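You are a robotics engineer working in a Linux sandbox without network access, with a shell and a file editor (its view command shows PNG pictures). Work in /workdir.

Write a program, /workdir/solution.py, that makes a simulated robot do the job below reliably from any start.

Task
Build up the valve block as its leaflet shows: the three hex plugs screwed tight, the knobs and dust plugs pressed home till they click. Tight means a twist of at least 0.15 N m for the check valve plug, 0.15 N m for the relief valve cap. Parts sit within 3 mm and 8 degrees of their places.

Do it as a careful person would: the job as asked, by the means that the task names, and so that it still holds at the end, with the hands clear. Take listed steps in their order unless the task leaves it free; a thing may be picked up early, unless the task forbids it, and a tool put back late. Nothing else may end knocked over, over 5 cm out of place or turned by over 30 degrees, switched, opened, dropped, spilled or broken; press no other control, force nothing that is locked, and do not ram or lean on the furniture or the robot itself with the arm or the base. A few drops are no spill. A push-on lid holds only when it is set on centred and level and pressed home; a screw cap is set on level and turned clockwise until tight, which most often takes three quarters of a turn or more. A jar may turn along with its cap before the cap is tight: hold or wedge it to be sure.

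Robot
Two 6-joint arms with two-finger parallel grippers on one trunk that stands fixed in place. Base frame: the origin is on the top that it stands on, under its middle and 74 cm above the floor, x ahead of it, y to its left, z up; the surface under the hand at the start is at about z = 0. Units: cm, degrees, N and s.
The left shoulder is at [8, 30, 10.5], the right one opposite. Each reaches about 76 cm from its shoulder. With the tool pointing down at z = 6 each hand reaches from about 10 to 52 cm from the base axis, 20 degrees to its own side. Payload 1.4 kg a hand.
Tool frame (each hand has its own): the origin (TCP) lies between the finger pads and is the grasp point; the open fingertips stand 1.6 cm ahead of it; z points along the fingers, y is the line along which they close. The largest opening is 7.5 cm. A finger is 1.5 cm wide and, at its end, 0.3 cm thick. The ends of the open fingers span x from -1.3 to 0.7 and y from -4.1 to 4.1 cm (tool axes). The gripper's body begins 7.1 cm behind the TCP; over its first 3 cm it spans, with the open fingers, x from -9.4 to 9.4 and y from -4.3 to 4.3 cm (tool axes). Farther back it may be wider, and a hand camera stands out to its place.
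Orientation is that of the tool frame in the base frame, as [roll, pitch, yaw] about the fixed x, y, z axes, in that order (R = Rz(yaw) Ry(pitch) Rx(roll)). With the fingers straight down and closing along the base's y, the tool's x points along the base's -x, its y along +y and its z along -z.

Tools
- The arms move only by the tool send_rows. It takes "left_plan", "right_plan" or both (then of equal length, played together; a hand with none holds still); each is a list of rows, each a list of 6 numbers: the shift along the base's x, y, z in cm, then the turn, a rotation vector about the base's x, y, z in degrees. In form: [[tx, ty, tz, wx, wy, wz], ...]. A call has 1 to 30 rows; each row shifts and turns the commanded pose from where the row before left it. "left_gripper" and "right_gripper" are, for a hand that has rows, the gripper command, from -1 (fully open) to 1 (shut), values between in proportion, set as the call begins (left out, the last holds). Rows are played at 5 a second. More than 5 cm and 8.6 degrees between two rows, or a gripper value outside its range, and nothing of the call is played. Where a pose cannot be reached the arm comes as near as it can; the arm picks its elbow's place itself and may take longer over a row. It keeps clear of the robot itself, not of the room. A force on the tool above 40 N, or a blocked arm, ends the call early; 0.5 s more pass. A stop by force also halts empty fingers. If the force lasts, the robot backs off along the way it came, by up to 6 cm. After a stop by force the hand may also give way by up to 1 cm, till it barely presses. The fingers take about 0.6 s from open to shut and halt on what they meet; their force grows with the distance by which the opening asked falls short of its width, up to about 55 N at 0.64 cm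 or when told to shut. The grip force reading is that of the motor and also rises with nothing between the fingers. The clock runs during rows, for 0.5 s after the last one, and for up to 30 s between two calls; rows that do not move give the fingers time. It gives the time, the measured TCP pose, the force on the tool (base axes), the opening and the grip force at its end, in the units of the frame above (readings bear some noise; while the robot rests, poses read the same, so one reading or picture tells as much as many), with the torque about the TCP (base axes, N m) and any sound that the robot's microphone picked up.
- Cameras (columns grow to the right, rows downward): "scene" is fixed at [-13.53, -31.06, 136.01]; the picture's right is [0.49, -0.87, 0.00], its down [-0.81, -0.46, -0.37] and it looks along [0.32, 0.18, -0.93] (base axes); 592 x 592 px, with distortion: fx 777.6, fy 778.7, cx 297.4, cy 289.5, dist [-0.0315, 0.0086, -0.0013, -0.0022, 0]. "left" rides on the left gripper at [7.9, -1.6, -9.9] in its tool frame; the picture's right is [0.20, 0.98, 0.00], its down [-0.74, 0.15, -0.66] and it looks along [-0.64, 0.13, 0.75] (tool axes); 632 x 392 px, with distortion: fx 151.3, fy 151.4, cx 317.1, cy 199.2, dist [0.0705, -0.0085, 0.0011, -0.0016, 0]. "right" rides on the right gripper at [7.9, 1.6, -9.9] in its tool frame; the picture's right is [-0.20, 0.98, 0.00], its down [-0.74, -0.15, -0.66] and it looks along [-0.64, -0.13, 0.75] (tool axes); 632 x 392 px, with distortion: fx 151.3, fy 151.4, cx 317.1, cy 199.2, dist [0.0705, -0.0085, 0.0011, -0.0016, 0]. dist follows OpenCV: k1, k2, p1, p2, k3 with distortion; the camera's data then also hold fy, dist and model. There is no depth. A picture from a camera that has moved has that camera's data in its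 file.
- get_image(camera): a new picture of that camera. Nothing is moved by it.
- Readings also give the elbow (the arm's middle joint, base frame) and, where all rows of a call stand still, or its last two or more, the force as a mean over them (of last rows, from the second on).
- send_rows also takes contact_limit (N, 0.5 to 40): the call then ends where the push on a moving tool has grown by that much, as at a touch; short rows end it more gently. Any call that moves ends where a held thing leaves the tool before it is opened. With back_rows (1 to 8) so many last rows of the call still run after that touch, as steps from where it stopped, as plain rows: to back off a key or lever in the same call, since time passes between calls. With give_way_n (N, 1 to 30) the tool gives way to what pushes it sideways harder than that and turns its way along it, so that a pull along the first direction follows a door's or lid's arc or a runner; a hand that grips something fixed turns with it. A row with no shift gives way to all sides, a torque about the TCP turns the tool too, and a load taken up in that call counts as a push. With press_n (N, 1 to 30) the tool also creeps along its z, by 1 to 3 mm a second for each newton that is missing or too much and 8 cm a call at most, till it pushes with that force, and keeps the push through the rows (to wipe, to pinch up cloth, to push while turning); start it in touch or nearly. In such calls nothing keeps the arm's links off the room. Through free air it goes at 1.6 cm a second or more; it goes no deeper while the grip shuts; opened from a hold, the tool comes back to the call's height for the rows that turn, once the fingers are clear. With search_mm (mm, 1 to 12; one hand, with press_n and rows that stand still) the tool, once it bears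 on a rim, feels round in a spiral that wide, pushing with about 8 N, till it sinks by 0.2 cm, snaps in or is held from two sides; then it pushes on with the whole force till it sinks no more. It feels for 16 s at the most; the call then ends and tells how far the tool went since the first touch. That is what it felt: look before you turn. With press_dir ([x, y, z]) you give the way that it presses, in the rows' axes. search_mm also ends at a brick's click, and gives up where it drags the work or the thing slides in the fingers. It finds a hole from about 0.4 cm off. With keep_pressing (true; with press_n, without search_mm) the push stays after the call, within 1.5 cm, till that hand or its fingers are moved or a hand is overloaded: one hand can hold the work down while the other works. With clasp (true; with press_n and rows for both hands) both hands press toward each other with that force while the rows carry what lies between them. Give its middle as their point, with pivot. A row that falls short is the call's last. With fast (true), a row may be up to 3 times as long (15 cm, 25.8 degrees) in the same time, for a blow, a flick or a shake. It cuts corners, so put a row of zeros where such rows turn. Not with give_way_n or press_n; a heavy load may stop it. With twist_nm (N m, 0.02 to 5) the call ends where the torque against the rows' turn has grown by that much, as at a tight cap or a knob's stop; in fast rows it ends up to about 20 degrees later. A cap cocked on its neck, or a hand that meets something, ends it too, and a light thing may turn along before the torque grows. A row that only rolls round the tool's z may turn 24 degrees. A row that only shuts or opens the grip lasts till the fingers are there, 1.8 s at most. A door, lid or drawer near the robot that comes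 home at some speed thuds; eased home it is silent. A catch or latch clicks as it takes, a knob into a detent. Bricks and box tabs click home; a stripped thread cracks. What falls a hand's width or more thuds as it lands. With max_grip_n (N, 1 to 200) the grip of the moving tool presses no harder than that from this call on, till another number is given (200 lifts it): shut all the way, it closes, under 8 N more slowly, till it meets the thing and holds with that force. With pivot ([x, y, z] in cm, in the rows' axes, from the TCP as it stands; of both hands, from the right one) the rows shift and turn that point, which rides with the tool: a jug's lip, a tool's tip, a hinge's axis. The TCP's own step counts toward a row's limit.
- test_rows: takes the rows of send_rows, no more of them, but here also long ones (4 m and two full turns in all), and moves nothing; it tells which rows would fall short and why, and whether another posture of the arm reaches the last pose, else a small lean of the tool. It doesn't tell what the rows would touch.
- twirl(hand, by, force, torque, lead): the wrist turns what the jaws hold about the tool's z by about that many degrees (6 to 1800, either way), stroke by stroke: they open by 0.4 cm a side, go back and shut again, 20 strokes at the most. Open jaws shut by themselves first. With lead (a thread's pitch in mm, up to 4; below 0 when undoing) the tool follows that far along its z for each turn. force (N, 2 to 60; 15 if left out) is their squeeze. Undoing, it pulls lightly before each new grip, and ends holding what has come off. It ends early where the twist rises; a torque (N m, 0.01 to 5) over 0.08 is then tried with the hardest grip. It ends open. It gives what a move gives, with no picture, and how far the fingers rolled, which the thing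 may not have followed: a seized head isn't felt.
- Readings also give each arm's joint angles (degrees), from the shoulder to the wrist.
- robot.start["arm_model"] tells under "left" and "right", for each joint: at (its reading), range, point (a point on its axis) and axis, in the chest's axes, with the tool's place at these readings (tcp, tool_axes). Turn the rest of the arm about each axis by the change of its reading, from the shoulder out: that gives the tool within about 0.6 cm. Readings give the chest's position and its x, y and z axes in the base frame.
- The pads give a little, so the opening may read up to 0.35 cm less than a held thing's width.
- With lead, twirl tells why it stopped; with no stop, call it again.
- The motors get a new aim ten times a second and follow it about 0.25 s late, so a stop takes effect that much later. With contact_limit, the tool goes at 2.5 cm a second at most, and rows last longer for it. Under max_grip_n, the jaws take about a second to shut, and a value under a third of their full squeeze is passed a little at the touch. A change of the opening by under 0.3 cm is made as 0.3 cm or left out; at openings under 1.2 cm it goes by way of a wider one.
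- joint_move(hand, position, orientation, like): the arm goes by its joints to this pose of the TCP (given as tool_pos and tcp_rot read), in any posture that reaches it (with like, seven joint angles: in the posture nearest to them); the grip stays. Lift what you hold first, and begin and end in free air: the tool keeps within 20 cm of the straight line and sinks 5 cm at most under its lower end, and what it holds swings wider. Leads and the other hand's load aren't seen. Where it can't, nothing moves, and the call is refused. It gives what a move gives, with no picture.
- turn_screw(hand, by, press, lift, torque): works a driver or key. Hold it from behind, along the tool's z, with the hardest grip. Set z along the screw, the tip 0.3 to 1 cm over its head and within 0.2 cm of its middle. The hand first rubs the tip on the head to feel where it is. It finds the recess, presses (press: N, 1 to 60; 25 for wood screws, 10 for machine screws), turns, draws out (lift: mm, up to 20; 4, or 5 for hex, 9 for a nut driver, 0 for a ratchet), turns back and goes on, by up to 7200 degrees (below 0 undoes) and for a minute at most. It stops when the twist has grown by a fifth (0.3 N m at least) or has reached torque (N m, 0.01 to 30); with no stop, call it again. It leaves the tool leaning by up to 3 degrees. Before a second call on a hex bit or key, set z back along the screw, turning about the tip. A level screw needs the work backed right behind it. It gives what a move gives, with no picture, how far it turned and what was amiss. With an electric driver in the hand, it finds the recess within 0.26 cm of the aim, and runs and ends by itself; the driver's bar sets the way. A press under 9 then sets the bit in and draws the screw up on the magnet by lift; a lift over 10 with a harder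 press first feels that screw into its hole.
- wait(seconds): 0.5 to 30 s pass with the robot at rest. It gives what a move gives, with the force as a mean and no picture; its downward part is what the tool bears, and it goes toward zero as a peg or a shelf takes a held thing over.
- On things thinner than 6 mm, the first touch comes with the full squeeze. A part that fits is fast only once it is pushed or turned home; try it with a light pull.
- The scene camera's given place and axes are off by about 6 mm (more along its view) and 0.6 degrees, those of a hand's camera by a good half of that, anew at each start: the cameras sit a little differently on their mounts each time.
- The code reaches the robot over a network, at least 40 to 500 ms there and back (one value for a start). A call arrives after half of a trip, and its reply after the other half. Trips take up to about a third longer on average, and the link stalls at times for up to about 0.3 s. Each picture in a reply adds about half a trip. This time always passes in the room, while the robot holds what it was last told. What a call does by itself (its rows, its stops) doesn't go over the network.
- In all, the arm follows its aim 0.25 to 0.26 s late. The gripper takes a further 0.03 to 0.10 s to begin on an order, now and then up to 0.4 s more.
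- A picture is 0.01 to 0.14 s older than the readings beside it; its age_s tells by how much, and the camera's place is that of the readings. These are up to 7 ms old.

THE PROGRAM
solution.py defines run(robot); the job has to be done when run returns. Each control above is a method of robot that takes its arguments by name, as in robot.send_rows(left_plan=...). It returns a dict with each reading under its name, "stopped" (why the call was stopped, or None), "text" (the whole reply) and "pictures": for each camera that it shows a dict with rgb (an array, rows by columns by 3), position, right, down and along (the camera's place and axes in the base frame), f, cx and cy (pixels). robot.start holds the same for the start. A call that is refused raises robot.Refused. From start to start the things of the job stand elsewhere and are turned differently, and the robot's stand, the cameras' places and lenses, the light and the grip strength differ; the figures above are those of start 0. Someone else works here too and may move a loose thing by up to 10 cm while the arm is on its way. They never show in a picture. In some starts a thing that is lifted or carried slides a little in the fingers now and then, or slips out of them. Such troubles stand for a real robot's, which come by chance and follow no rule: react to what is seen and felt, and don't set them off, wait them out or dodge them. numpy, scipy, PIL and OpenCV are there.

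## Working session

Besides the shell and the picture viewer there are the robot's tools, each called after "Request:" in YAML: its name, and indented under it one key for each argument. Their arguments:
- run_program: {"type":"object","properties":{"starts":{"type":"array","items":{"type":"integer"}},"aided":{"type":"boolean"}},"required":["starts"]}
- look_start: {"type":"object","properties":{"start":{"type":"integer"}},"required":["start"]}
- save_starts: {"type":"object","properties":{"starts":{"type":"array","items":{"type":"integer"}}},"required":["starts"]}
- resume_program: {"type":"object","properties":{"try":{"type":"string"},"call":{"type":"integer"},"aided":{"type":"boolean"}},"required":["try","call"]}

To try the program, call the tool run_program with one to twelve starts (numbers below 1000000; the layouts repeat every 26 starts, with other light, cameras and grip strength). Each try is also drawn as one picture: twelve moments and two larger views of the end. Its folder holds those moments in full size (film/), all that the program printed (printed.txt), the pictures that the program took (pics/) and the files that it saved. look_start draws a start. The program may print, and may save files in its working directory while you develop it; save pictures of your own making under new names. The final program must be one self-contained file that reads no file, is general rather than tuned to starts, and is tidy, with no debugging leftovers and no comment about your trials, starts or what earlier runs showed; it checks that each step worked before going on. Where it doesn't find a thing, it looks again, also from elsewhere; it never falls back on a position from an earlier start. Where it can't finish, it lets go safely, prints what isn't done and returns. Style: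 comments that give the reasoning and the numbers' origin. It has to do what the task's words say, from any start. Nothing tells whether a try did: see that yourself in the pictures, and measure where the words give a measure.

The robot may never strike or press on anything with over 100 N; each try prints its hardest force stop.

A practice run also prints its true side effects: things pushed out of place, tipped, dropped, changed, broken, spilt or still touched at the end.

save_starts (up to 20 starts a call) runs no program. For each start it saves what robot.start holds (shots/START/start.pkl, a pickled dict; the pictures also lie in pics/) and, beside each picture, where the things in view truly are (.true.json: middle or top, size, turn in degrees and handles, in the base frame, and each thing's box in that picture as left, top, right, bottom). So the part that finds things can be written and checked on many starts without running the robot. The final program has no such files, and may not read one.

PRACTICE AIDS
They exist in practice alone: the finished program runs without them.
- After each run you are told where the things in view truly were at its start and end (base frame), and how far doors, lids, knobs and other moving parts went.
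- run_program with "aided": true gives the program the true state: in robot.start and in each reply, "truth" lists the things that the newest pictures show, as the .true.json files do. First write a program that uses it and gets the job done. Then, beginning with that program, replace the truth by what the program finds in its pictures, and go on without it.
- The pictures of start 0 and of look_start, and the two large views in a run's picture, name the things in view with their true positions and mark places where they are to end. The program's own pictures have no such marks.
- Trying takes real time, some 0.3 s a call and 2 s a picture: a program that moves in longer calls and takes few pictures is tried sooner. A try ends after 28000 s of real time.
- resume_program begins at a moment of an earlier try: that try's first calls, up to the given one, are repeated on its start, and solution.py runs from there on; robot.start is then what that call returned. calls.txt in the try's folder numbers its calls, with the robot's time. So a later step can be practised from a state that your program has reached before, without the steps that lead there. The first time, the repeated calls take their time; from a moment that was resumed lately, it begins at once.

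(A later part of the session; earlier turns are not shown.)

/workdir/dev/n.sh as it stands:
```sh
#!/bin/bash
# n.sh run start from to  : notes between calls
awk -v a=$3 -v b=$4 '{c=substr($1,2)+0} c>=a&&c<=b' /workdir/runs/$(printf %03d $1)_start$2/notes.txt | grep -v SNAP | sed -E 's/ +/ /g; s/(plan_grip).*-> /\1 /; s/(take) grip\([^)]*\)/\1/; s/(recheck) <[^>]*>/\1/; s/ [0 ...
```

View /workdir/v/a.png

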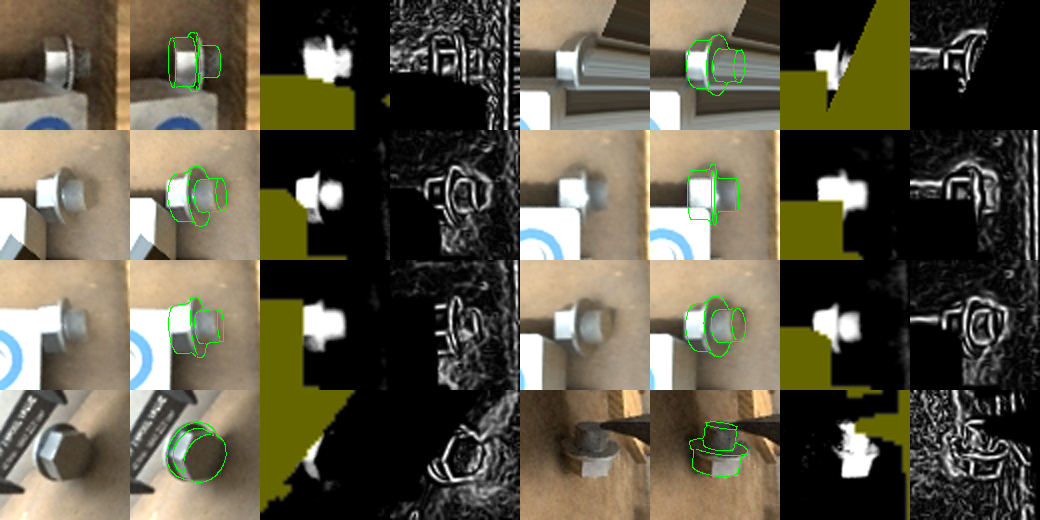

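```bash
cd /workdir; W=170 dev/n.sh 31 130 226 244 | grep -v in_hand;  W=170 dev/n.sh 31 152 329 340| grep -v in_hand; W=150 dev/n.sh 31 145 400 462 | grep -v look_at; W=330 dev/n.sh 31 143 915 933 | grep "STOP\|push\|touch"; grep -h " look <.*o-ring.* 6.28\]" runs/031_*/notes.txt | sed -E 's/.*shift \[(.*)\] truth-belief \[(.*)\] tilt (.*)/\1 \3/' | awk '{printf "%.2f/%d ", sqrt($1*$1+$2*$2), $4}'; cat dev/ring.py | head -12 | cut -c1-200
```

```text
[227 p63] take <relief valve o-ring [ 33.72 -32.65 2.88] t0 g3.3 m0.56> pic61 -> None | pic63 w 0.46 truth-belief(tool) [-0.08 0.06 -0.11] tilt 0
[230 p64] hover right [relief valve o-ring +0.0] -> | pic64 w 0.46 truth-belief(tool) [0.01 0.22 0.12] tilt 1 again [ 0.01 0.03 -0.01] m0.55 local [-0.08 -0.05 -0.14]
[233 p64] height 0.12 [23.78 -0.22 6.62] [0.9, -0.2, 1.4] 
[233 p64] lower right [relief valve o-ring +0.0] -> None | 
[236 p65] look <relief valve o-ring [24.09 -0.51 6.28] t0 g4.9 m0.78> shift [ 0.35 -0.26 0. ] truth-belief [-0.29 -0.09 0.12] tilt 10
[236 p65] look <relief valve o-ring [24.09 -0.51 6.28] t0 g4.9 m0.72> shift [ 0. -0. 0.] truth-belief [-0.29 -0.09 0.12] tilt 10
[237 p65] over [23.74 -0.25 8.3 ] 5.4266666666666685 -> right | 
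[244 p67] look <relief valve o-ring [23.65 -0.42 6.28] t0 g5.3 m0.68> shift [-0.09 -0.17 0. ] truth-belief [-0.25 -0.08 0.12] tilt 10
[244 p67] look <relief valve o-ring [23.72 -0.42 6.28] t0 g5.3 m0.67> shift [ 0.07 -0. 0. ] truth-belief [-0.32 -0.08 0.12] tilt 10
[244 p67] centre_ring right [relief valve o-ring +0.0] -> None | 
[244 p67] fit [relief valve o-ring +0.0] -> None | pic67 truth [-0.34 -0.25 0.12] tilt 10
[244 p67] FIT [check valve o-ring +6.6] cpu 36
[331 p78] take <check valve o-ring [ 22.6 -42.86 2.88] t0 g2.6 m0.49> pic76 -> None | pic78 w 0.49 truth-belief(tool) [ 0.23 0.28 -0.1 ] tilt 0
[334 p79] hover right [check valve o-ring -6.6] -> | pic79 w 0.49 truth-belief(tool) [ 0.21 0.13 -0.12] tilt 1 again [ 0.18 0.12 -0.06] m0.49 local [-0.13 0.07 0.01]
[337 p79] height 0.09 [ 23.59 -16.86 6.59] [0.0, -0.6, 0.6] 
[337 p79] lower right [check valve o-ring -6.6] -> None | 
[340 p80] look <check valve o-ring [ 23.59 -17.02 6.28] t0 g2.9 m0.55> shift [ 0. -0.17 0. ] truth-belief [-0.09 -0.08 0.12] tilt 9
[340 p80] look <check valve o-ring [ 23.59 -17.02 6.28] t0 g2.9 m0.53> shift [0. 0. 0.] truth-belief [-0.09 -0.08 0.12] tilt 9
[340 p80] centre_ring right [check valve o-ring -6.6] -> None | 
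[340 p80] fit [check valve o-ring -6.6] -> None | pic80 truth [-0.09 -0.25 0.12] tilt 9
[340 p80] FIT [relief valve cap +0.0] cpu 41
[404 p89] in_hand right pic89 -> <relief valve cap [-0.44 0. 2.08] t156 g7.4 m0.75> | shift [-0.09 0. -0.04]
[404 p89] take <relief valve cap [ 14.33 -33.4 1.6 ] t0 g7.8 m0.63> pic87 -> None | pic89 w 3.37 
[407 p90] hover right [relief valve cap +0.0] -> | pic90 w 3.37 again [ 0.06 -0. 0.02] m0.70 local [ 0.32 0.07 -0.1 ]
[416 p90] height -0.54 [ 23.56 -10.23 5.96] [2.6, -0.6, 6.9] 
[420 p90] height -0.26 [ 23.5 -10.37 6.24] [4.2, -0.9, 9.5] 
[426 p90] height -0.08 [ 23.27 -10.24 6.42] [8.0, -0.3, 13.9] 
[430 p90] height -0.55 [ 23.55 -10.21 5.95] [2.1, 0.3, 5.1] 
[439 p90] height -0.24 [ 23.54 -10.38 6.26] [2.2, -0.6, 6.7] 
[443 p90] height -0.26 [ 23.65 -10.38 6.24] [4.3, -0.6, 8.9] 
[452 p90] height 0.01 [ 23.28 -10.04 6.51] [6.8, -2.0, 14.2] 
[461 p90] height -0.56 [ 23.63 -10.22 5.94] [1.0, 1.0, 3.2] 
[461 p90] lower right [relief valve cap +0.0] -> None | 
[921 p144] push 8 -> True | ([28.96, -10.49, 5.49], [-0.3, -0.2, 9.5], None, 1.56)
[922 p144] push 14 -> True | ([28.92, -10.38, 5.36], [-0.8, 0.0, 16.6], None, 1.56)
[923 p144] push 20 -> True | ([28.91, -10.3, 5.13], [-1.2, 1.4, 21.2], 'snap', 1.56)
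[925 p144] STOP left None ["left hand out of reach, approached as far as the arm can: row 1 (row 1: the arm can't take that pose from this posture; short by 0.0 cm and 3.0 degrees)"]
[929 p145] STOP left None ['left hand out of reach, approached as far as the arm can: row 1 (row 1: joint 4 at its end (1 is at the shoulder); short by 2.4 cm and 1.0 degrees)']
[931 p145] STOP left None ['left hand out of reach, approached as far as the arm can: row 15 (row 15: joint 4 at its end (1 is at the shoulder); short by 0.9 cm and 1.0 degrees)']
0.44/10 0.00/10 0.19/10 0.07/10 0.00/1 0.00/1 0.09/3 0.00/3 1.30/0 0.48/0 0.55/17 0.10/17 0.00/5 0.07/5 0.44/12 0.00/12 0.00/5 0.00/5 0.17/3 0.00/3 1.05/20 0.15/20 0.13/5 0.07/5 0.55/15 0.00/15 0.09/5 0.07/5 1.33/0 0.21/0 0.09/6 0.07/6 0.13/1 0.00/1 0.00/2 0.07/2 0.13/6 0.00/6 0.00/0 0.00/0 0.09/3 0.00/3 0.13/5 0.00/5 0.52/11 0.00/11 0.09/5 0.00/5 0.09/0 0.00/0 0.09/3 0.00/3 0.17/4 0.07/4 0.17/6 0.00/6 0.17/9 0.00/9 from lib import *
import re,sys
ims=[];lab=[]
for d in sys.argv[1:]:
    r=Run(d); room=Room(list(r.arms.values())); room.block=r.block; room.surveyed=True; F=Finder(room)
    for l in open(r.dir+'/notes.txt'):
        m=re.search(r' fit \[(.*o-ring) ([-+\d.]+)\].*pic(\d+) truth \[(.*?)\] tilt (\d+)',l)
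        if not m: continue
        k=[k for k in KINDS if k.name==m.group(1)][0]; n=int(m.group(3)); v=r.view(n); v.hidden=hand_mask(v.arm,v.opening); v.bulk=((),())
        f,ag,sh=r.block.fit(v,v.hidden); c=r.block.point([-2.4,float(m.group(2)),-0.24])
        p=F.locate([f],Part(k,c),1.5); p=F.locate([f],p,0.3)
        t=np.array(m.group(4).split(),float)[:2]+r.block.origin[:2]*0-(np.array([26.0,round(r.block.origin[1]/5)*5-0.2])-r.block.origin[:2])
```

```bash
cd /workdir && ls && wc -l src/* && cat src/10_base* src/20_arm*
```

```text
build.sh
dev
pics
res.sh
runs
shots
solution.py
src
src_v1
start0
tools_truth.py
v
   124 src/10_base.py
   415 src/20_arm.py
   299 src/30_block.py
   335 src/40_parts.py
   179 src/50_room.py
   351 src/55_find.py
   234 src/60_look.py
   402 src/70_handle.py
   272 src/80_job.py
  2611 total
"""Builds up the valve block in the order of its leaflet.

Units are cm, degrees and N. A pose is a position and a rotation matrix in the base frame.
"""
import copy
import re
from collections import namedtuple
from contextlib import suppress
from itertools import product

import cv2
import numpy as np
from scipy.ndimage import map_coordinates
from scipy.optimize import least_squares, linear_sum_assignment
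from scipy.sparse.csgraph import dijkstra
from scipy.spatial.transform import Rotation

UP = np.array([0.0, 0.0, 1.0])
DOWN = np.diag([-1.0, 1.0, -1.0])  # fingers straight down, closing along the base's y


class Trouble(Exception):
    """A step did not work; the caller may look again and try anew."""


class Dropped(Trouble):
    """A held part has left the fingers."""


def turn(vector):
    """Rotation matrices of rotation vectors in degrees (any leading shape)."""
    vector = np.asarray(vector, float)
    flat = Rotation.from_rotvec(vector.reshape(-1, 3), degrees=True).as_matrix()
    return flat.reshape(vector.shape[:-1] + (3, 3))


def turn_of(matrix):
    """Rotation vectors in degrees of rotation matrices (any leading shape)."""
    flat = Rotation.from_matrix(matrix.reshape(-1, 3, 3)).as_rotvec(degrees=True)
    return flat.reshape(matrix.shape[:-2] + (3,))


def norm(vector):
    return np.linalg.norm(vector, axis=-1)


def unit(vector):
    return vector / (norm(vector)[..., None] + 1e-12)


def apply(matrix, vector):
    return (matrix @ np.asarray(vector, float)[..., None])[..., 0]


def transposed(matrix):
    return np.swapaxes(matrix, -1, -2)


def circle(count):
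    angle = np.arange(count) * 2 * np.pi / count
    return np.c_[np.cos(angle), np.sin(angle), np.zeros(count)]


def sample(image, pixels):
    return map_coordinates(image, [pixels[..., 1], pixels[..., 0]], order=1, mode="nearest")


class View:
    """A picture with its lens and its camera's pose."""

    # The hand lens's polynomial folds back beyond this squared radius, which is just
    # outside the picture's corners.
    FOLD = 6.5

    def __init__(self, picture):
        self.rgb = np.ascontiguousarray(picture["rgb"])
        self.eye = np.array(picture["position"], float)
        axes = np.array([picture["right"], picture["down"], picture["along"]], float).T
        self.axes = Rotation.from_matrix(axes).as_matrix()
        self.focal = np.array([picture["f"], picture.get("fy", picture["f"])], float)
        self.centre = np.array([picture["cx"], picture["cy"]], float)
        self.lens = np.array(picture.get("dist", np.zeros(5)), float)
        self.size = np.array(self.rgb.shape[1::-1])
        self.up = UP
        self.cache = {}

    def moved(self, step, pivot):
        """The same picture with the camera shifted by step[:3] and turned by step[3:]."""
        other, spin = copy.copy(self), turn(step[3:])
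        other.axes = spin @ self.axes
        other.eye = pivot + spin @ (self.eye - pivot) + step[:3]
        return other

    def _bend(self, x, y):
        k1, k2, p1, p2, k3 = self.lens
        r2 = np.minimum(x * x + y * y, self.FOLD)
        gain = 1 + r2 * (k1 + r2 * (k2 + r2 * k3))
        x, y = np.clip(x, -3, 3), np.clip(y, -3, 3)
        return gain, 2 * p1 * x * y + p2 * (r2 + 2 * x * x), p1 * (r2 + 2 * y * y) + 2 * p2 * x * y

    def pixel(self, points):
        local = (np.asarray(points, float) - self.eye) @ self.axes
        depth = np.maximum(local[..., 2], 0.05)
        x, y = local[..., 0] / depth, local[..., 1] / depth
        gain, dx, dy = self._bend(x, y)
        return np.stack([x * gain + dx, y * gain + dy], -1) * self.focal + self.centre

    def ray(self, pixels):
        bent = (np.asarray(pixels, float) - self.centre) / self.focal
        x, y = bent[..., 0], bent[..., 1]
        for _ in range(10):
            gain, dx, dy = self._bend(x, y)
            x, y = (bent[..., 0] - dx) / gain, (bent[..., 1] - dy) / gain
        return unit(np.stack([x, y, np.ones_like(x)], -1) @ self.axes.T)

    def ground(self, pixels, height):
        """Where the pixels' rays meet the level plane at that height."""
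        ray = self.ray(pixels)
        return self.eye + ray * ((height - self.eye[2]) / np.minimum(ray[..., 2], -1e-3))[..., None]

    def holds(self, points, border=4):
        pixels = self.pixel(points)
        ahead = (np.asarray(points) - self.eye) @ self.axes[:, 2] > 1
        return ahead & ((pixels >= border) & (pixels < self.size - 1 - border)).all(-1)
# ---------------------------------------------------------------------------------------------
# The hand and the arm
# ---------------------------------------------------------------------------------------------

TIP = 1.6  # the fingertips stand this far ahead of the TCP
WIDE = 7.5  # the largest opening
# A finger's shape, measured in pictures of the hand: tool z, back edge x, thickness.
# Its front edge is straight.
FINGER = np.array([
    [1.6, -0.45, 0.21], [0.5, -1.35, 0.39], [-0.5, -2.22, 0.53], [-1.5, -3.09, 0.74],
    [-3.0, -4.5, 1.34], [-4.3, -6.4, 1.84], [-5.5, -9.4, 2.6], [-7.0, -9.4, 2.8]])
FRONT = 0.66


def finger_at(z):
    """Back edge and thickness of a finger at that tool z."""
    return (np.interp(-z, -FINGER[:, 0], FINGER[:, 1]), np.interp(-z, -FINGER[:, 0], FINGER[:, 2]))


def fingertips(opening):
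    """The corners with which the fingertips touch, in the tool frame."""
    return np.array([[x, sign * (opening / 2 + 0.1), TIP + 0.15]
                     for x in (FRONT, FINGER[0, 1]) for sign in (-1, 1)])


def hand_balls(opening, side):
    """Balls (x, y, z, radius) that fill the hand, in the tool frame.

    The fingertips touch 0.15 cm before they seem to. Away from them the balls are padded, as
    the hand's lean is known less well there.
    """
    balls = []
    for z in (TIP, 1.1, 0.4, -0.3, -1.1, -2.0, -3.0, -4.2, -5.6):
        back, thick = finger_at(z)
        radius = max(thick / 2, 0.15)
        count = int(np.clip((FRONT - back) / (0.5 + radius), 2, 5)) + 1
        for x in np.linspace(FRONT - radius, back + radius, count):
            for sign in (-1, 1):
                balls.append([x, sign * (opening / 2 + radius), z, radius + 0.04 * (TIP - z)])
    balls += [[x, y, -8.0, 1.7] for x in (-0.4, -3.0, -5.8, -8.4) for y in (-3.5, 0, 3.5)]
    balls += [[-4.4, 0, -11.5, 3.5], [-4.4, 0, -15.0, 3.5], [-8.0, 0, -9.8, 2.2]]
    balls += [[7.9, -1.6 * side, -10.5, 2.1], [4.8, -1.1 * side, -11.2, 1.2],
              [2.0, -0.6 * side, -11.4, 1.2]]  # the camera and its stalk
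    return np.array(balls)


class Arm:
    """One arm: its kinematics, and moves that make up for its soft, sticky joints.

    Joint angles here are the true ones: the motors' readings plus offsets found by camera.
    """

    # A link comes to rest this far short of its command (degrees, measured on free moves).
    # Most of that is friction, which the motor's reading shows; the backlash it does not show.
    PLAY = np.array([0.45, 0.85, 0.97, 0.68, 0.73, 0.62])
    BACKLASH = np.array([0.14, 0.01, 0.04, 0.04, 0.1, 0.06])
    STIFFNESS = np.array([80.0, 80, 80, 10, 10, 10])  # N m a radian, from torque and trail
    FRICTION = 7.5  # N: the most that the force reads in free air; of that, 2.5 N are upward
    LEVER = 15.0  # cm that weigh as much as a radian in the inverse kinematics

    def __init__(self, robot, hand):
        self.robot, self.hand = robot, hand
        self.side = 1 if hand == "left" else -1
        model = robot.start["arm_model"][hand]
        self.used = [i for i, (low, high) in enumerate(model["range"]) if high > low]
        chest = np.array(robot.start["chest position"])
        self.rest = np.array(model["at"])[self.used]
        self.limits = np.array(model["range"])[self.used]
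        self.points = np.array(model["point"])[self.used] + chest
        self.spindles = unit(np.array(model["axis"])[self.used])
        self.crosses = np.array([np.cross(np.eye(3), axis) for axis in self.spindles])
        self.rest_point = np.array(model["tcp"]) + chest
        self.rest_axes = Rotation.from_matrix(np.array(model["tool_axes"]).T).as_matrix()
        self.base = self.points[0] * [1, 1, 0]
        # In this posture the arm is folded over its own foot, out of the other's way.
        self.home = np.array([-18.0 * self.side - 12, -25, 100, 84, 90, 0])
        self.offsets = np.zeros(6)
        self.shift = np.zeros(3)  # of the whole arm, in the base frame
        self.local = np.zeros(3)  # the part of that shift which holds only where the hand is now
        self.mount = np.zeros(6)  # the camera's shift and turn off its nominal mount
        self.motors = self.rest.copy()
        self.load, self.held_width = None, 0.0  # the part in the fingers, posed in the tool frame
        self.heard = ""
        self.snags = []  # postures in which something unforeseen has held it up
        self.read(robot.start)
        self.command, self.sure = self.motors.copy(), True  # the commanded pose, as joint angles
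        self.leads = np.array([self.PLAY, -self.PLAY])  # for rising and for falling angles
        self.lens = View(robot.start["pictures"][hand])
        self.given_axes = self.read_axes.T @ self.lens.axes
        # The mount as the robot's description gives it.
        self.nominal_eye = np.array([7.9, -1.62 * self.side, -9.91])

    # -- kinematics

    def chain(self, joints):
        """The TCP's pose and each joint's point and axis, for any stack of joint angles."""
        angle = np.radians(np.asarray(joints, float) - self.rest)[..., None, None]
        spin = np.broadcast_to(np.eye(3), angle.shape[:-3] + (3, 3))
        shift = np.broadcast_to(self.shift, angle.shape[:-3] + (3,))
        points, axes = [], []
        for i, (point, cross) in enumerate(zip(self.points, self.crosses)):
            points.append(spin @ point + shift)
            axes.append(spin @ self.spindles[i])
            part = angle[..., i, :, :]
            spin = spin @ (np.eye(3) + np.sin(part) * cross + (1 - np.cos(part)) * (cross @ cross))
            shift = points[-1] - spin @ point
        return (spin @ self.rest_point + shift, spin @ self.rest_axes,
                np.stack(points, -2), np.stack(axes, -2))

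    def pose(self, joints=None):
        return self.chain(self.joints if joints is None else joints)[:2]

    @property
    def joints(self):
        return self.motors + self.offsets

    def solve(self, point, axes, seed=None, margin=2.5, rounds=14):
        """Joint angles for poses (any stack), and whether each pose is reached.

        The margin to the joints' ends leaves room for the play that commands add.
        """
        point, axes = np.asarray(point, float), np.asarray(axes, float)
        shape = np.broadcast_shapes(point.shape[:-1], axes.shape[:-2])
        low, high = self.limits.T + self.offsets + np.array([[margin], [-margin]])
        if seed is None:
            seed = self._seed(np.broadcast_to(point, shape + (3,)), axes)
        joints = np.broadcast_to(seed, shape + (6,)).copy()
        for count in range(rounds + 1):
            now, now_axes, points, spindles = self.chain(joints)
            twist = np.radians(turn_of(axes @ transposed(now_axes))) * self.LEVER
            error = np.concatenate([point - now, twist], -1)
            if count == rounds or norm(error).max() < 0.002:
                break
            rows = np.concatenate([np.cross(spindles, now[..., None, :] - points),
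                                   spindles * self.LEVER], -1)
            step = np.degrees(np.linalg.solve(rows @ transposed(rows) + 0.2 * np.eye(6),
                                              rows @ error[..., None])[..., 0])
            step *= np.minimum(1, 30 / (np.abs(step).max(-1, keepdims=True) + 1e-9))
            joints = np.clip(joints + step, low, high)
        return joints, norm(error) < 0.03

    def _seed(self, point, axes):
        """The rest posture, swung toward the wrist's place and rolled to the wanted heading."""
        wrist = point + apply(axes, self.rest_axes.T @ (self.points[4] * [0, 0, 1]
                              + self.points[5] * [1, 1, 0] - self.rest_point)) - self.base
        swing = np.degrees(np.arctan2(wrist[..., 1], wrist[..., 0]))
        change = axes @ self.rest_axes.T
        heading = np.degrees(np.arctan2(change[..., 1, 0] - change[..., 0, 1],
                                        change[..., 0, 0] + change[..., 1, 1]))
        seed = np.broadcast_to(self.rest, swing.shape + (6,)).copy()
        seed[..., 0] += swing * np.sign(self.spindles[0, 2])
        seed[..., 5] += ((heading - swing + 180) % 360 - 180) * np.sign(self.spindles[5, 2])
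        return seed

    def balls(self, joints, opening, load=None):
        """Centres and radii of balls that fill the hand, its load, the wrist and the forearm."""
        point, axes, points, _ = self.chain(joints)
        local = hand_balls(opening, self.side)
        if load is not None:
            local = np.vstack([local, load.balls()])
        centres = point[..., None, :] + local[:, :3] @ transposed(axes)
        elbow, wrist = points[..., 2, :], points[..., 3, :]
        links = np.stack([points[..., 4, :], wrist, (2 * wrist + elbow) / 3,
                          (wrist + 2 * elbow) / 3, elbow], -2)
        return np.concatenate([centres, links], -2), np.r_[local[:, 3], 4.5, 5.5, 4.0, 4.0, 5.5]

    def own_gap(self, joints):
        """How far the hand is from where the robot stops it short of its own body.

        The robot's padded shapes, as fitted to the answers of test_rows; good to 0.7 cm.
        """
        point, axes, points, _ = self.chain(joints)
        balls = np.array([[8.5, -2.0 * self.side, -12.0, 2.8], [-9.0, 0, -17.5, 2.5]] + [
            [x, sign * y, z, radius] for sign in (-1, 1) for x, y, z, radius in (
                (-0.6, 5.2, -6.1, 2.9), (-7.2, 4.5, -6.1, 3.5), (-0.4, 3.6, -0.7, 2.8))])
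        centres = point[..., None, :] + balls[:, :3] @ transposed(axes)
        gaps = []
        rods = [(points[..., 1, None, :], points[..., 2, None, :], 3.5),
                (np.array([-0.6, 0, 0]), np.array([-0.6, 0, 4.7]), 4.3)]
        for base in (self.base, self.base * [1, -1, 1]):
            rods.append((base + [0, -7, 4.2], base + [0, 7, 4.2], 3.1))
        for start, end, radius in rods:
            share = ((centres - start) * (end - start)).sum(-1) / norm(end - start) ** 2
            nearest = start + np.clip(share, 0, 1)[..., None] * (end - start)
            gaps.append((norm(centres - nearest) - radius - balls[:, 3]).min(-1))
        return np.min(gaps, axis=0)

    @property
    def folded(self):
        return np.abs(self.joints - self.home).max() < 6

    def bulk(self, joints=None):
        """A few big balls round the whole arm, for the other arm to avoid."""
        point, axes, points, _ = self.chain(self.joints if joints is None else joints)
        hand = point + np.array([[-1, 0, -2], [-5, 0, -7], [-4.4, 0, -14], [7, 0, -10.5]]) @ axes.T
        share = np.linspace(0, 1, 6)[:, None]
        links = [points[i] + share * (points[i + 1] - points[i]) for i in (1, 2)]
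        foot = self.base + [[0, 0, 1], [0, 0, 5]]
        return np.vstack([hand, foot] + links), np.r_[5.5, 6.5, 5, 3, np.full(14, 5.0)]

    # -- readings and pictures

    def read(self, reply):
        self.reply = reply
        self.width = reply[self.hand + "_width"]
        self.force = np.array(reply[self.hand + "_wrist_force"])
        self.heard += reply.get("heard") or ""
        self.read_axes = Rotation.from_euler("xyz", reply[self.hand + "_tcp_rot"],
                                             degrees=True).as_matrix()
        # The TCP's reading has finer digits than the joints' readings.
        seed = np.array(reply[self.hand + "_joint angles"])[self.used]
        self.raw = self.solve(reply[self.hand + "_tool_pos"] + self.shift, self.read_axes, seed,
                              margin=-20, rounds=3)[0]
        self.motors = np.clip(self.motors, self.raw - self.BACKLASH, self.raw + self.BACKLASH)

    def correct(self, error):
        """Takes in that the hand is really that far from where it was thought to be."""
        self.shift, self.local = self.shift + error, self.local + error

    def camera(self, joints, mount=None):
        """The hand camera's pose at these joint angles."""
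        mount = self.mount if mount is None else mount
        point, axes = self.pose(joints)
        eye = self.nominal_eye + self.given_axes @ mount[:3]
        return point + axes @ eye, axes @ self.given_axes @ turn(mount[3:])

    def view_from(self, joints):
        """A view without a picture, to work out what the camera would see from there."""
        view = copy.copy(self.lens)
        view.eye, view.axes = self.camera(joints)
        return view

    def in_tool(self, view, mount=None):
        """The same picture with the camera posed in the tool frame."""
        mount = self.mount if mount is None else mount
        local = copy.copy(view)
        local.eye = self.nominal_eye + self.given_axes @ mount[:3]
        local.axes = self.given_axes @ turn(mount[3:])
        local.up = self.pose()[1][2]
        return local

    def picture(self):
        view = View(self.robot.get_image(camera=self.hand)["pictures"][self.hand])
        # The wrist creeps on after a move; the picture's own axes tell how far.
        _, axes, _, spindles = self.chain(self.raw)
        creep = turn_of(view.axes @ (axes @ self.given_axes).T)
        self.raw[3:] += np.linalg.lstsq(spindles[3:].T, creep, rcond=0.05)[0]
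        self.motors = np.clip(self.motors, self.raw - self.BACKLASH, self.raw + self.BACKLASH)
        view.arm, view.motors, view.opening = self, self.motors.copy(), self.width
        view.eye, view.axes = self.camera(self.joints)
        return view

    # -- moves

    def send(self, rows, opening=None, **options):
        if opening is not None:
            options[self.hand + "_gripper"] = float(np.clip(1 - 2 * opening / WIDE, -1, 1))
        options[self.hand + "_plan"] = [[round(float(v), 4) for v in row] for row in rows]
        try:
            self.read(self.robot.send_rows(**options))
        except self.robot.Refused as refusal:
            raise Trouble(f"the robot refused a move: {refusal}") from refusal
        if self.load is not None and ("left the tool" in (self.reply["stopped"] or "")
                                      or self.width < 0.4 * self.held_width):
            self.lose_command()
            raise Dropped(f"the {self.load.kind.name} has left the fingers")
        return self.reply

    def hold(self, rows=3, opening=None, **options):
        return self.send(np.zeros((rows, 6)), opening, **options)

    def lose_command(self):
        """After a stop or a call that moves by itself, the command is only roughly known."""
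        self.command, self.sure = self.motors.copy(), False

    def rows_through(self, commands):
        """Rows that lead from the commanded pose through these commanded joint angles."""
        points, axes = self.pose(np.vstack([self.command, commands]))
        return np.c_[np.diff(points, axis=0), turn_of(axes[1:] @ transposed(axes[:-1]))]

    def follow(self, path, speed=20.0, rest=2, opening=None, free=True, **options):
        """Goes through these joint angles at up to that speed (cm/s).

        Each joint is commanded past its goal by its lead, the way it is going. A free move,
        which is to touch nothing, shows what the leads are in that posture. Tells whether the
        hand got there.
        """
        path, commands = np.vstack([self.joints, path]), []
        for start, goal in zip(path, path[1:]):
            way = goal - start
            heading = np.sign(way) * (np.abs(way) > 0.04)
            lead = np.choose(heading.astype(int), [self.leads.mean(0), *self.leads], mode="wrap")
            points, axes = self.pose(start + np.linspace(0, 1, 9)[:, None] * way)
            shift = norm(np.diff(points, axis=0)).max()
            swing = norm(turn_of(axes[1:] @ transposed(axes[:-1]))).max()
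            count = int(np.ceil(8 * max(shift / min(speed / 5, 3.6), swing / 6.0, 0.1)))
            commands += [start + way * (i + 1) / count - self.offsets + lead for i in range(count)]
        commands = np.clip(commands, *(self.limits.T + np.array([[0.3], [-0.3]])))
        rows = []
        for step in self.rows_through(commands):  # a call's limits: 5 cm and 8.6 degrees a row
            pieces = int(max(norm(step[:3]) / 4.9, norm(step[3:]) / 8.5)) + 1
            rows += [step / pieces] * pieces
        rows += [np.zeros(6)] * rest
        for first in range(0, len(rows), 30):
            reply = self.send(rows[first:first + 30], opening, **options)
            if reply["stopped"] or "out of reach" in reply["text"]:
                self.lose_command()
                return False
        self.command = commands[-1]
        if free and norm(self.force) > self.FRICTION:
            return norm(self.pose()[0] - self.pose(goal)[0]) < 0.5
        if free and rest >= 3:
            self.learn(heading, lead, heading * (self.joints - start) > 0.03, np.abs(way).max() > 8)
        return True

    def learn(self, heading, lead, moved, far):
        """Takes how far the joints trail now as their leads; one that stuck needs more."""
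        trail = self.command - self.motors
        if not self.sure or far and (np.abs(trail) > self.PLAY + 2.5).any():
            self.command, self.sure = self.motors + lead, True
            return
        trail = np.clip(trail, -self.PLAY - 1, self.PLAY + 1)
        for leads, sign in zip(self.leads, (1, -1)):
            leads += (heading == sign) * np.where(moved, 0.7 * (trail - leads), 0.12 * sign)
        # The dead band cannot be much narrower or wider than it usually is.
        excess = self.leads[0] - self.leads[1]
        excess -= np.clip(excess, 1.2 * self.PLAY, 3.2 * self.PLAY)
        self.leads += excess * [-1 * (heading < 0), 1 * (heading > 0)]

    def line(self, point, axes, seed=None):
        """Joint angles along the straight way to a pose, or None where it leaves the reach."""
        seed = self.joints if seed is None else seed
        start, start_axes = self.pose(seed)
        swing = turn_of(axes @ start_axes.T)
        count = int(max(norm(point - start) / 1.5, norm(swing) / 10)) + 1
        share = np.arange(1, count + 1)[:, None] / count
        path, reached = self.solve(start + share * (point - start),
                                   turn(share * swing) @ start_axes, seed, margin=0.8)
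        return path if reached.all() else None

    def slide(self, point, axes, **options):
        path = self.line(point, axes)
        if path is None:
            raise Trouble("the pose is out of reach")
        return self.follow(path, **options)

    def miss(self, point, axes, spot):
        """How far a spot of the tool is from where that pose puts it, and the angle left."""
        now, now_axes = self.pose()
        return point + axes @ spot - now - now_axes @ spot, norm(turn_of(axes @ now_axes.T))

    def rise(self, height):
        """Goes up by that much along the fingers' faces, or as far as the reach allows."""
        point, axes = self.pose()
        way = unit(UP - axes[2, 1] * axes[:, 1])
        for share in (1, 0.7, 0.4):
            path = self.line(point + share * height * way, axes)
            if path is not None:
                return self.follow(path, speed=6.0, rest=2, free=False)
        return False

    def feel(self, step, depth):
        """Goes down by steps till something bears the tool; tells whether anything did."""
        point, axes = self.pose()
        for drop in np.arange(step, depth, step):
            before = self.pose()[0][2]
            self.slide(point - drop * UP, axes, speed=3.0, rest=2, free=False)
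            stuck = before - self.pose()[0][2] < 0.4 * step
            if self.force[2] > (3.5 if stuck else self.FRICTION):
                return True
        return False

    def push(self, joints, force):
        """Presses straight down from that posture, by bending each joint for its own share."""
        point, _, points, spindles = self.chain(joints)
        torques = np.cross(spindles, point - points) @ (-force * UP) / 100
        return self.follow([joints + np.degrees(torques / self.STIFFNESS)], speed=3.0, free=False)

    def settle(self, point, axes, within=0.07, spot=(0, 0, TIP), height=0.25):
        """Brings a spot of the tool onto the vertical through where that pose puts it.

        The last tenths of a millimetre are made with the wrist alone, whose lever is short.
        """
        spot = np.asarray(spot, float)
        for _ in range(6):
            off, angle = self.miss(point, axes, spot)
            if norm(off[:2]) > 0.35 or abs(off[2]) > height or angle > 2:
                moved = self.slide(point, axes, speed=5.0, rest=3)
            elif norm(off[:2]) > within:
                now, now_axes, points, spindles = self.chain(self.joints)
                ease = np.array([0.25, 0.05, 0.05, 1.0, 1.0, 0.3])
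                pull = np.cross(spindles, now + now_axes @ spot - points)[:, :2].T * ease
                step = np.degrees(ease * (np.linalg.pinv(pull) @ off[:2]))
                moved = self.follow([self.joints + step], rest=3)
            else:
                return True
            if not moved:
                break
        return False

    def can_reach(self, path):
        """Whether the robot lets the hand pass these postures, with room for corrections.

        It knows best where it would meet its own body, so it is asked wherever that is near.
        """
        path = np.asarray(path)
        if self.own_gap(path).min() > 2.2:
            return True
        point, axes = self.pose(path[-1])
        around = self.solve(point + 0.6 * circle(4) - 0.6 * UP, axes, path[-1], margin=0)[0]
        way_there = np.linspace(self.joints, path[0], 6)[1:-1]
        rows = self.rows_through(np.vstack([way_there, path, around]) - self.offsets)
        text = self.robot.test_rows(**{self.hand + "_plan": rows.round(3).tolist()})["text"]
        short = re.findall(r"\d+", text.split("(")[0]) if "fall short" in text else []
        return all(int(row) <= len(way_there) for row in short)
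```

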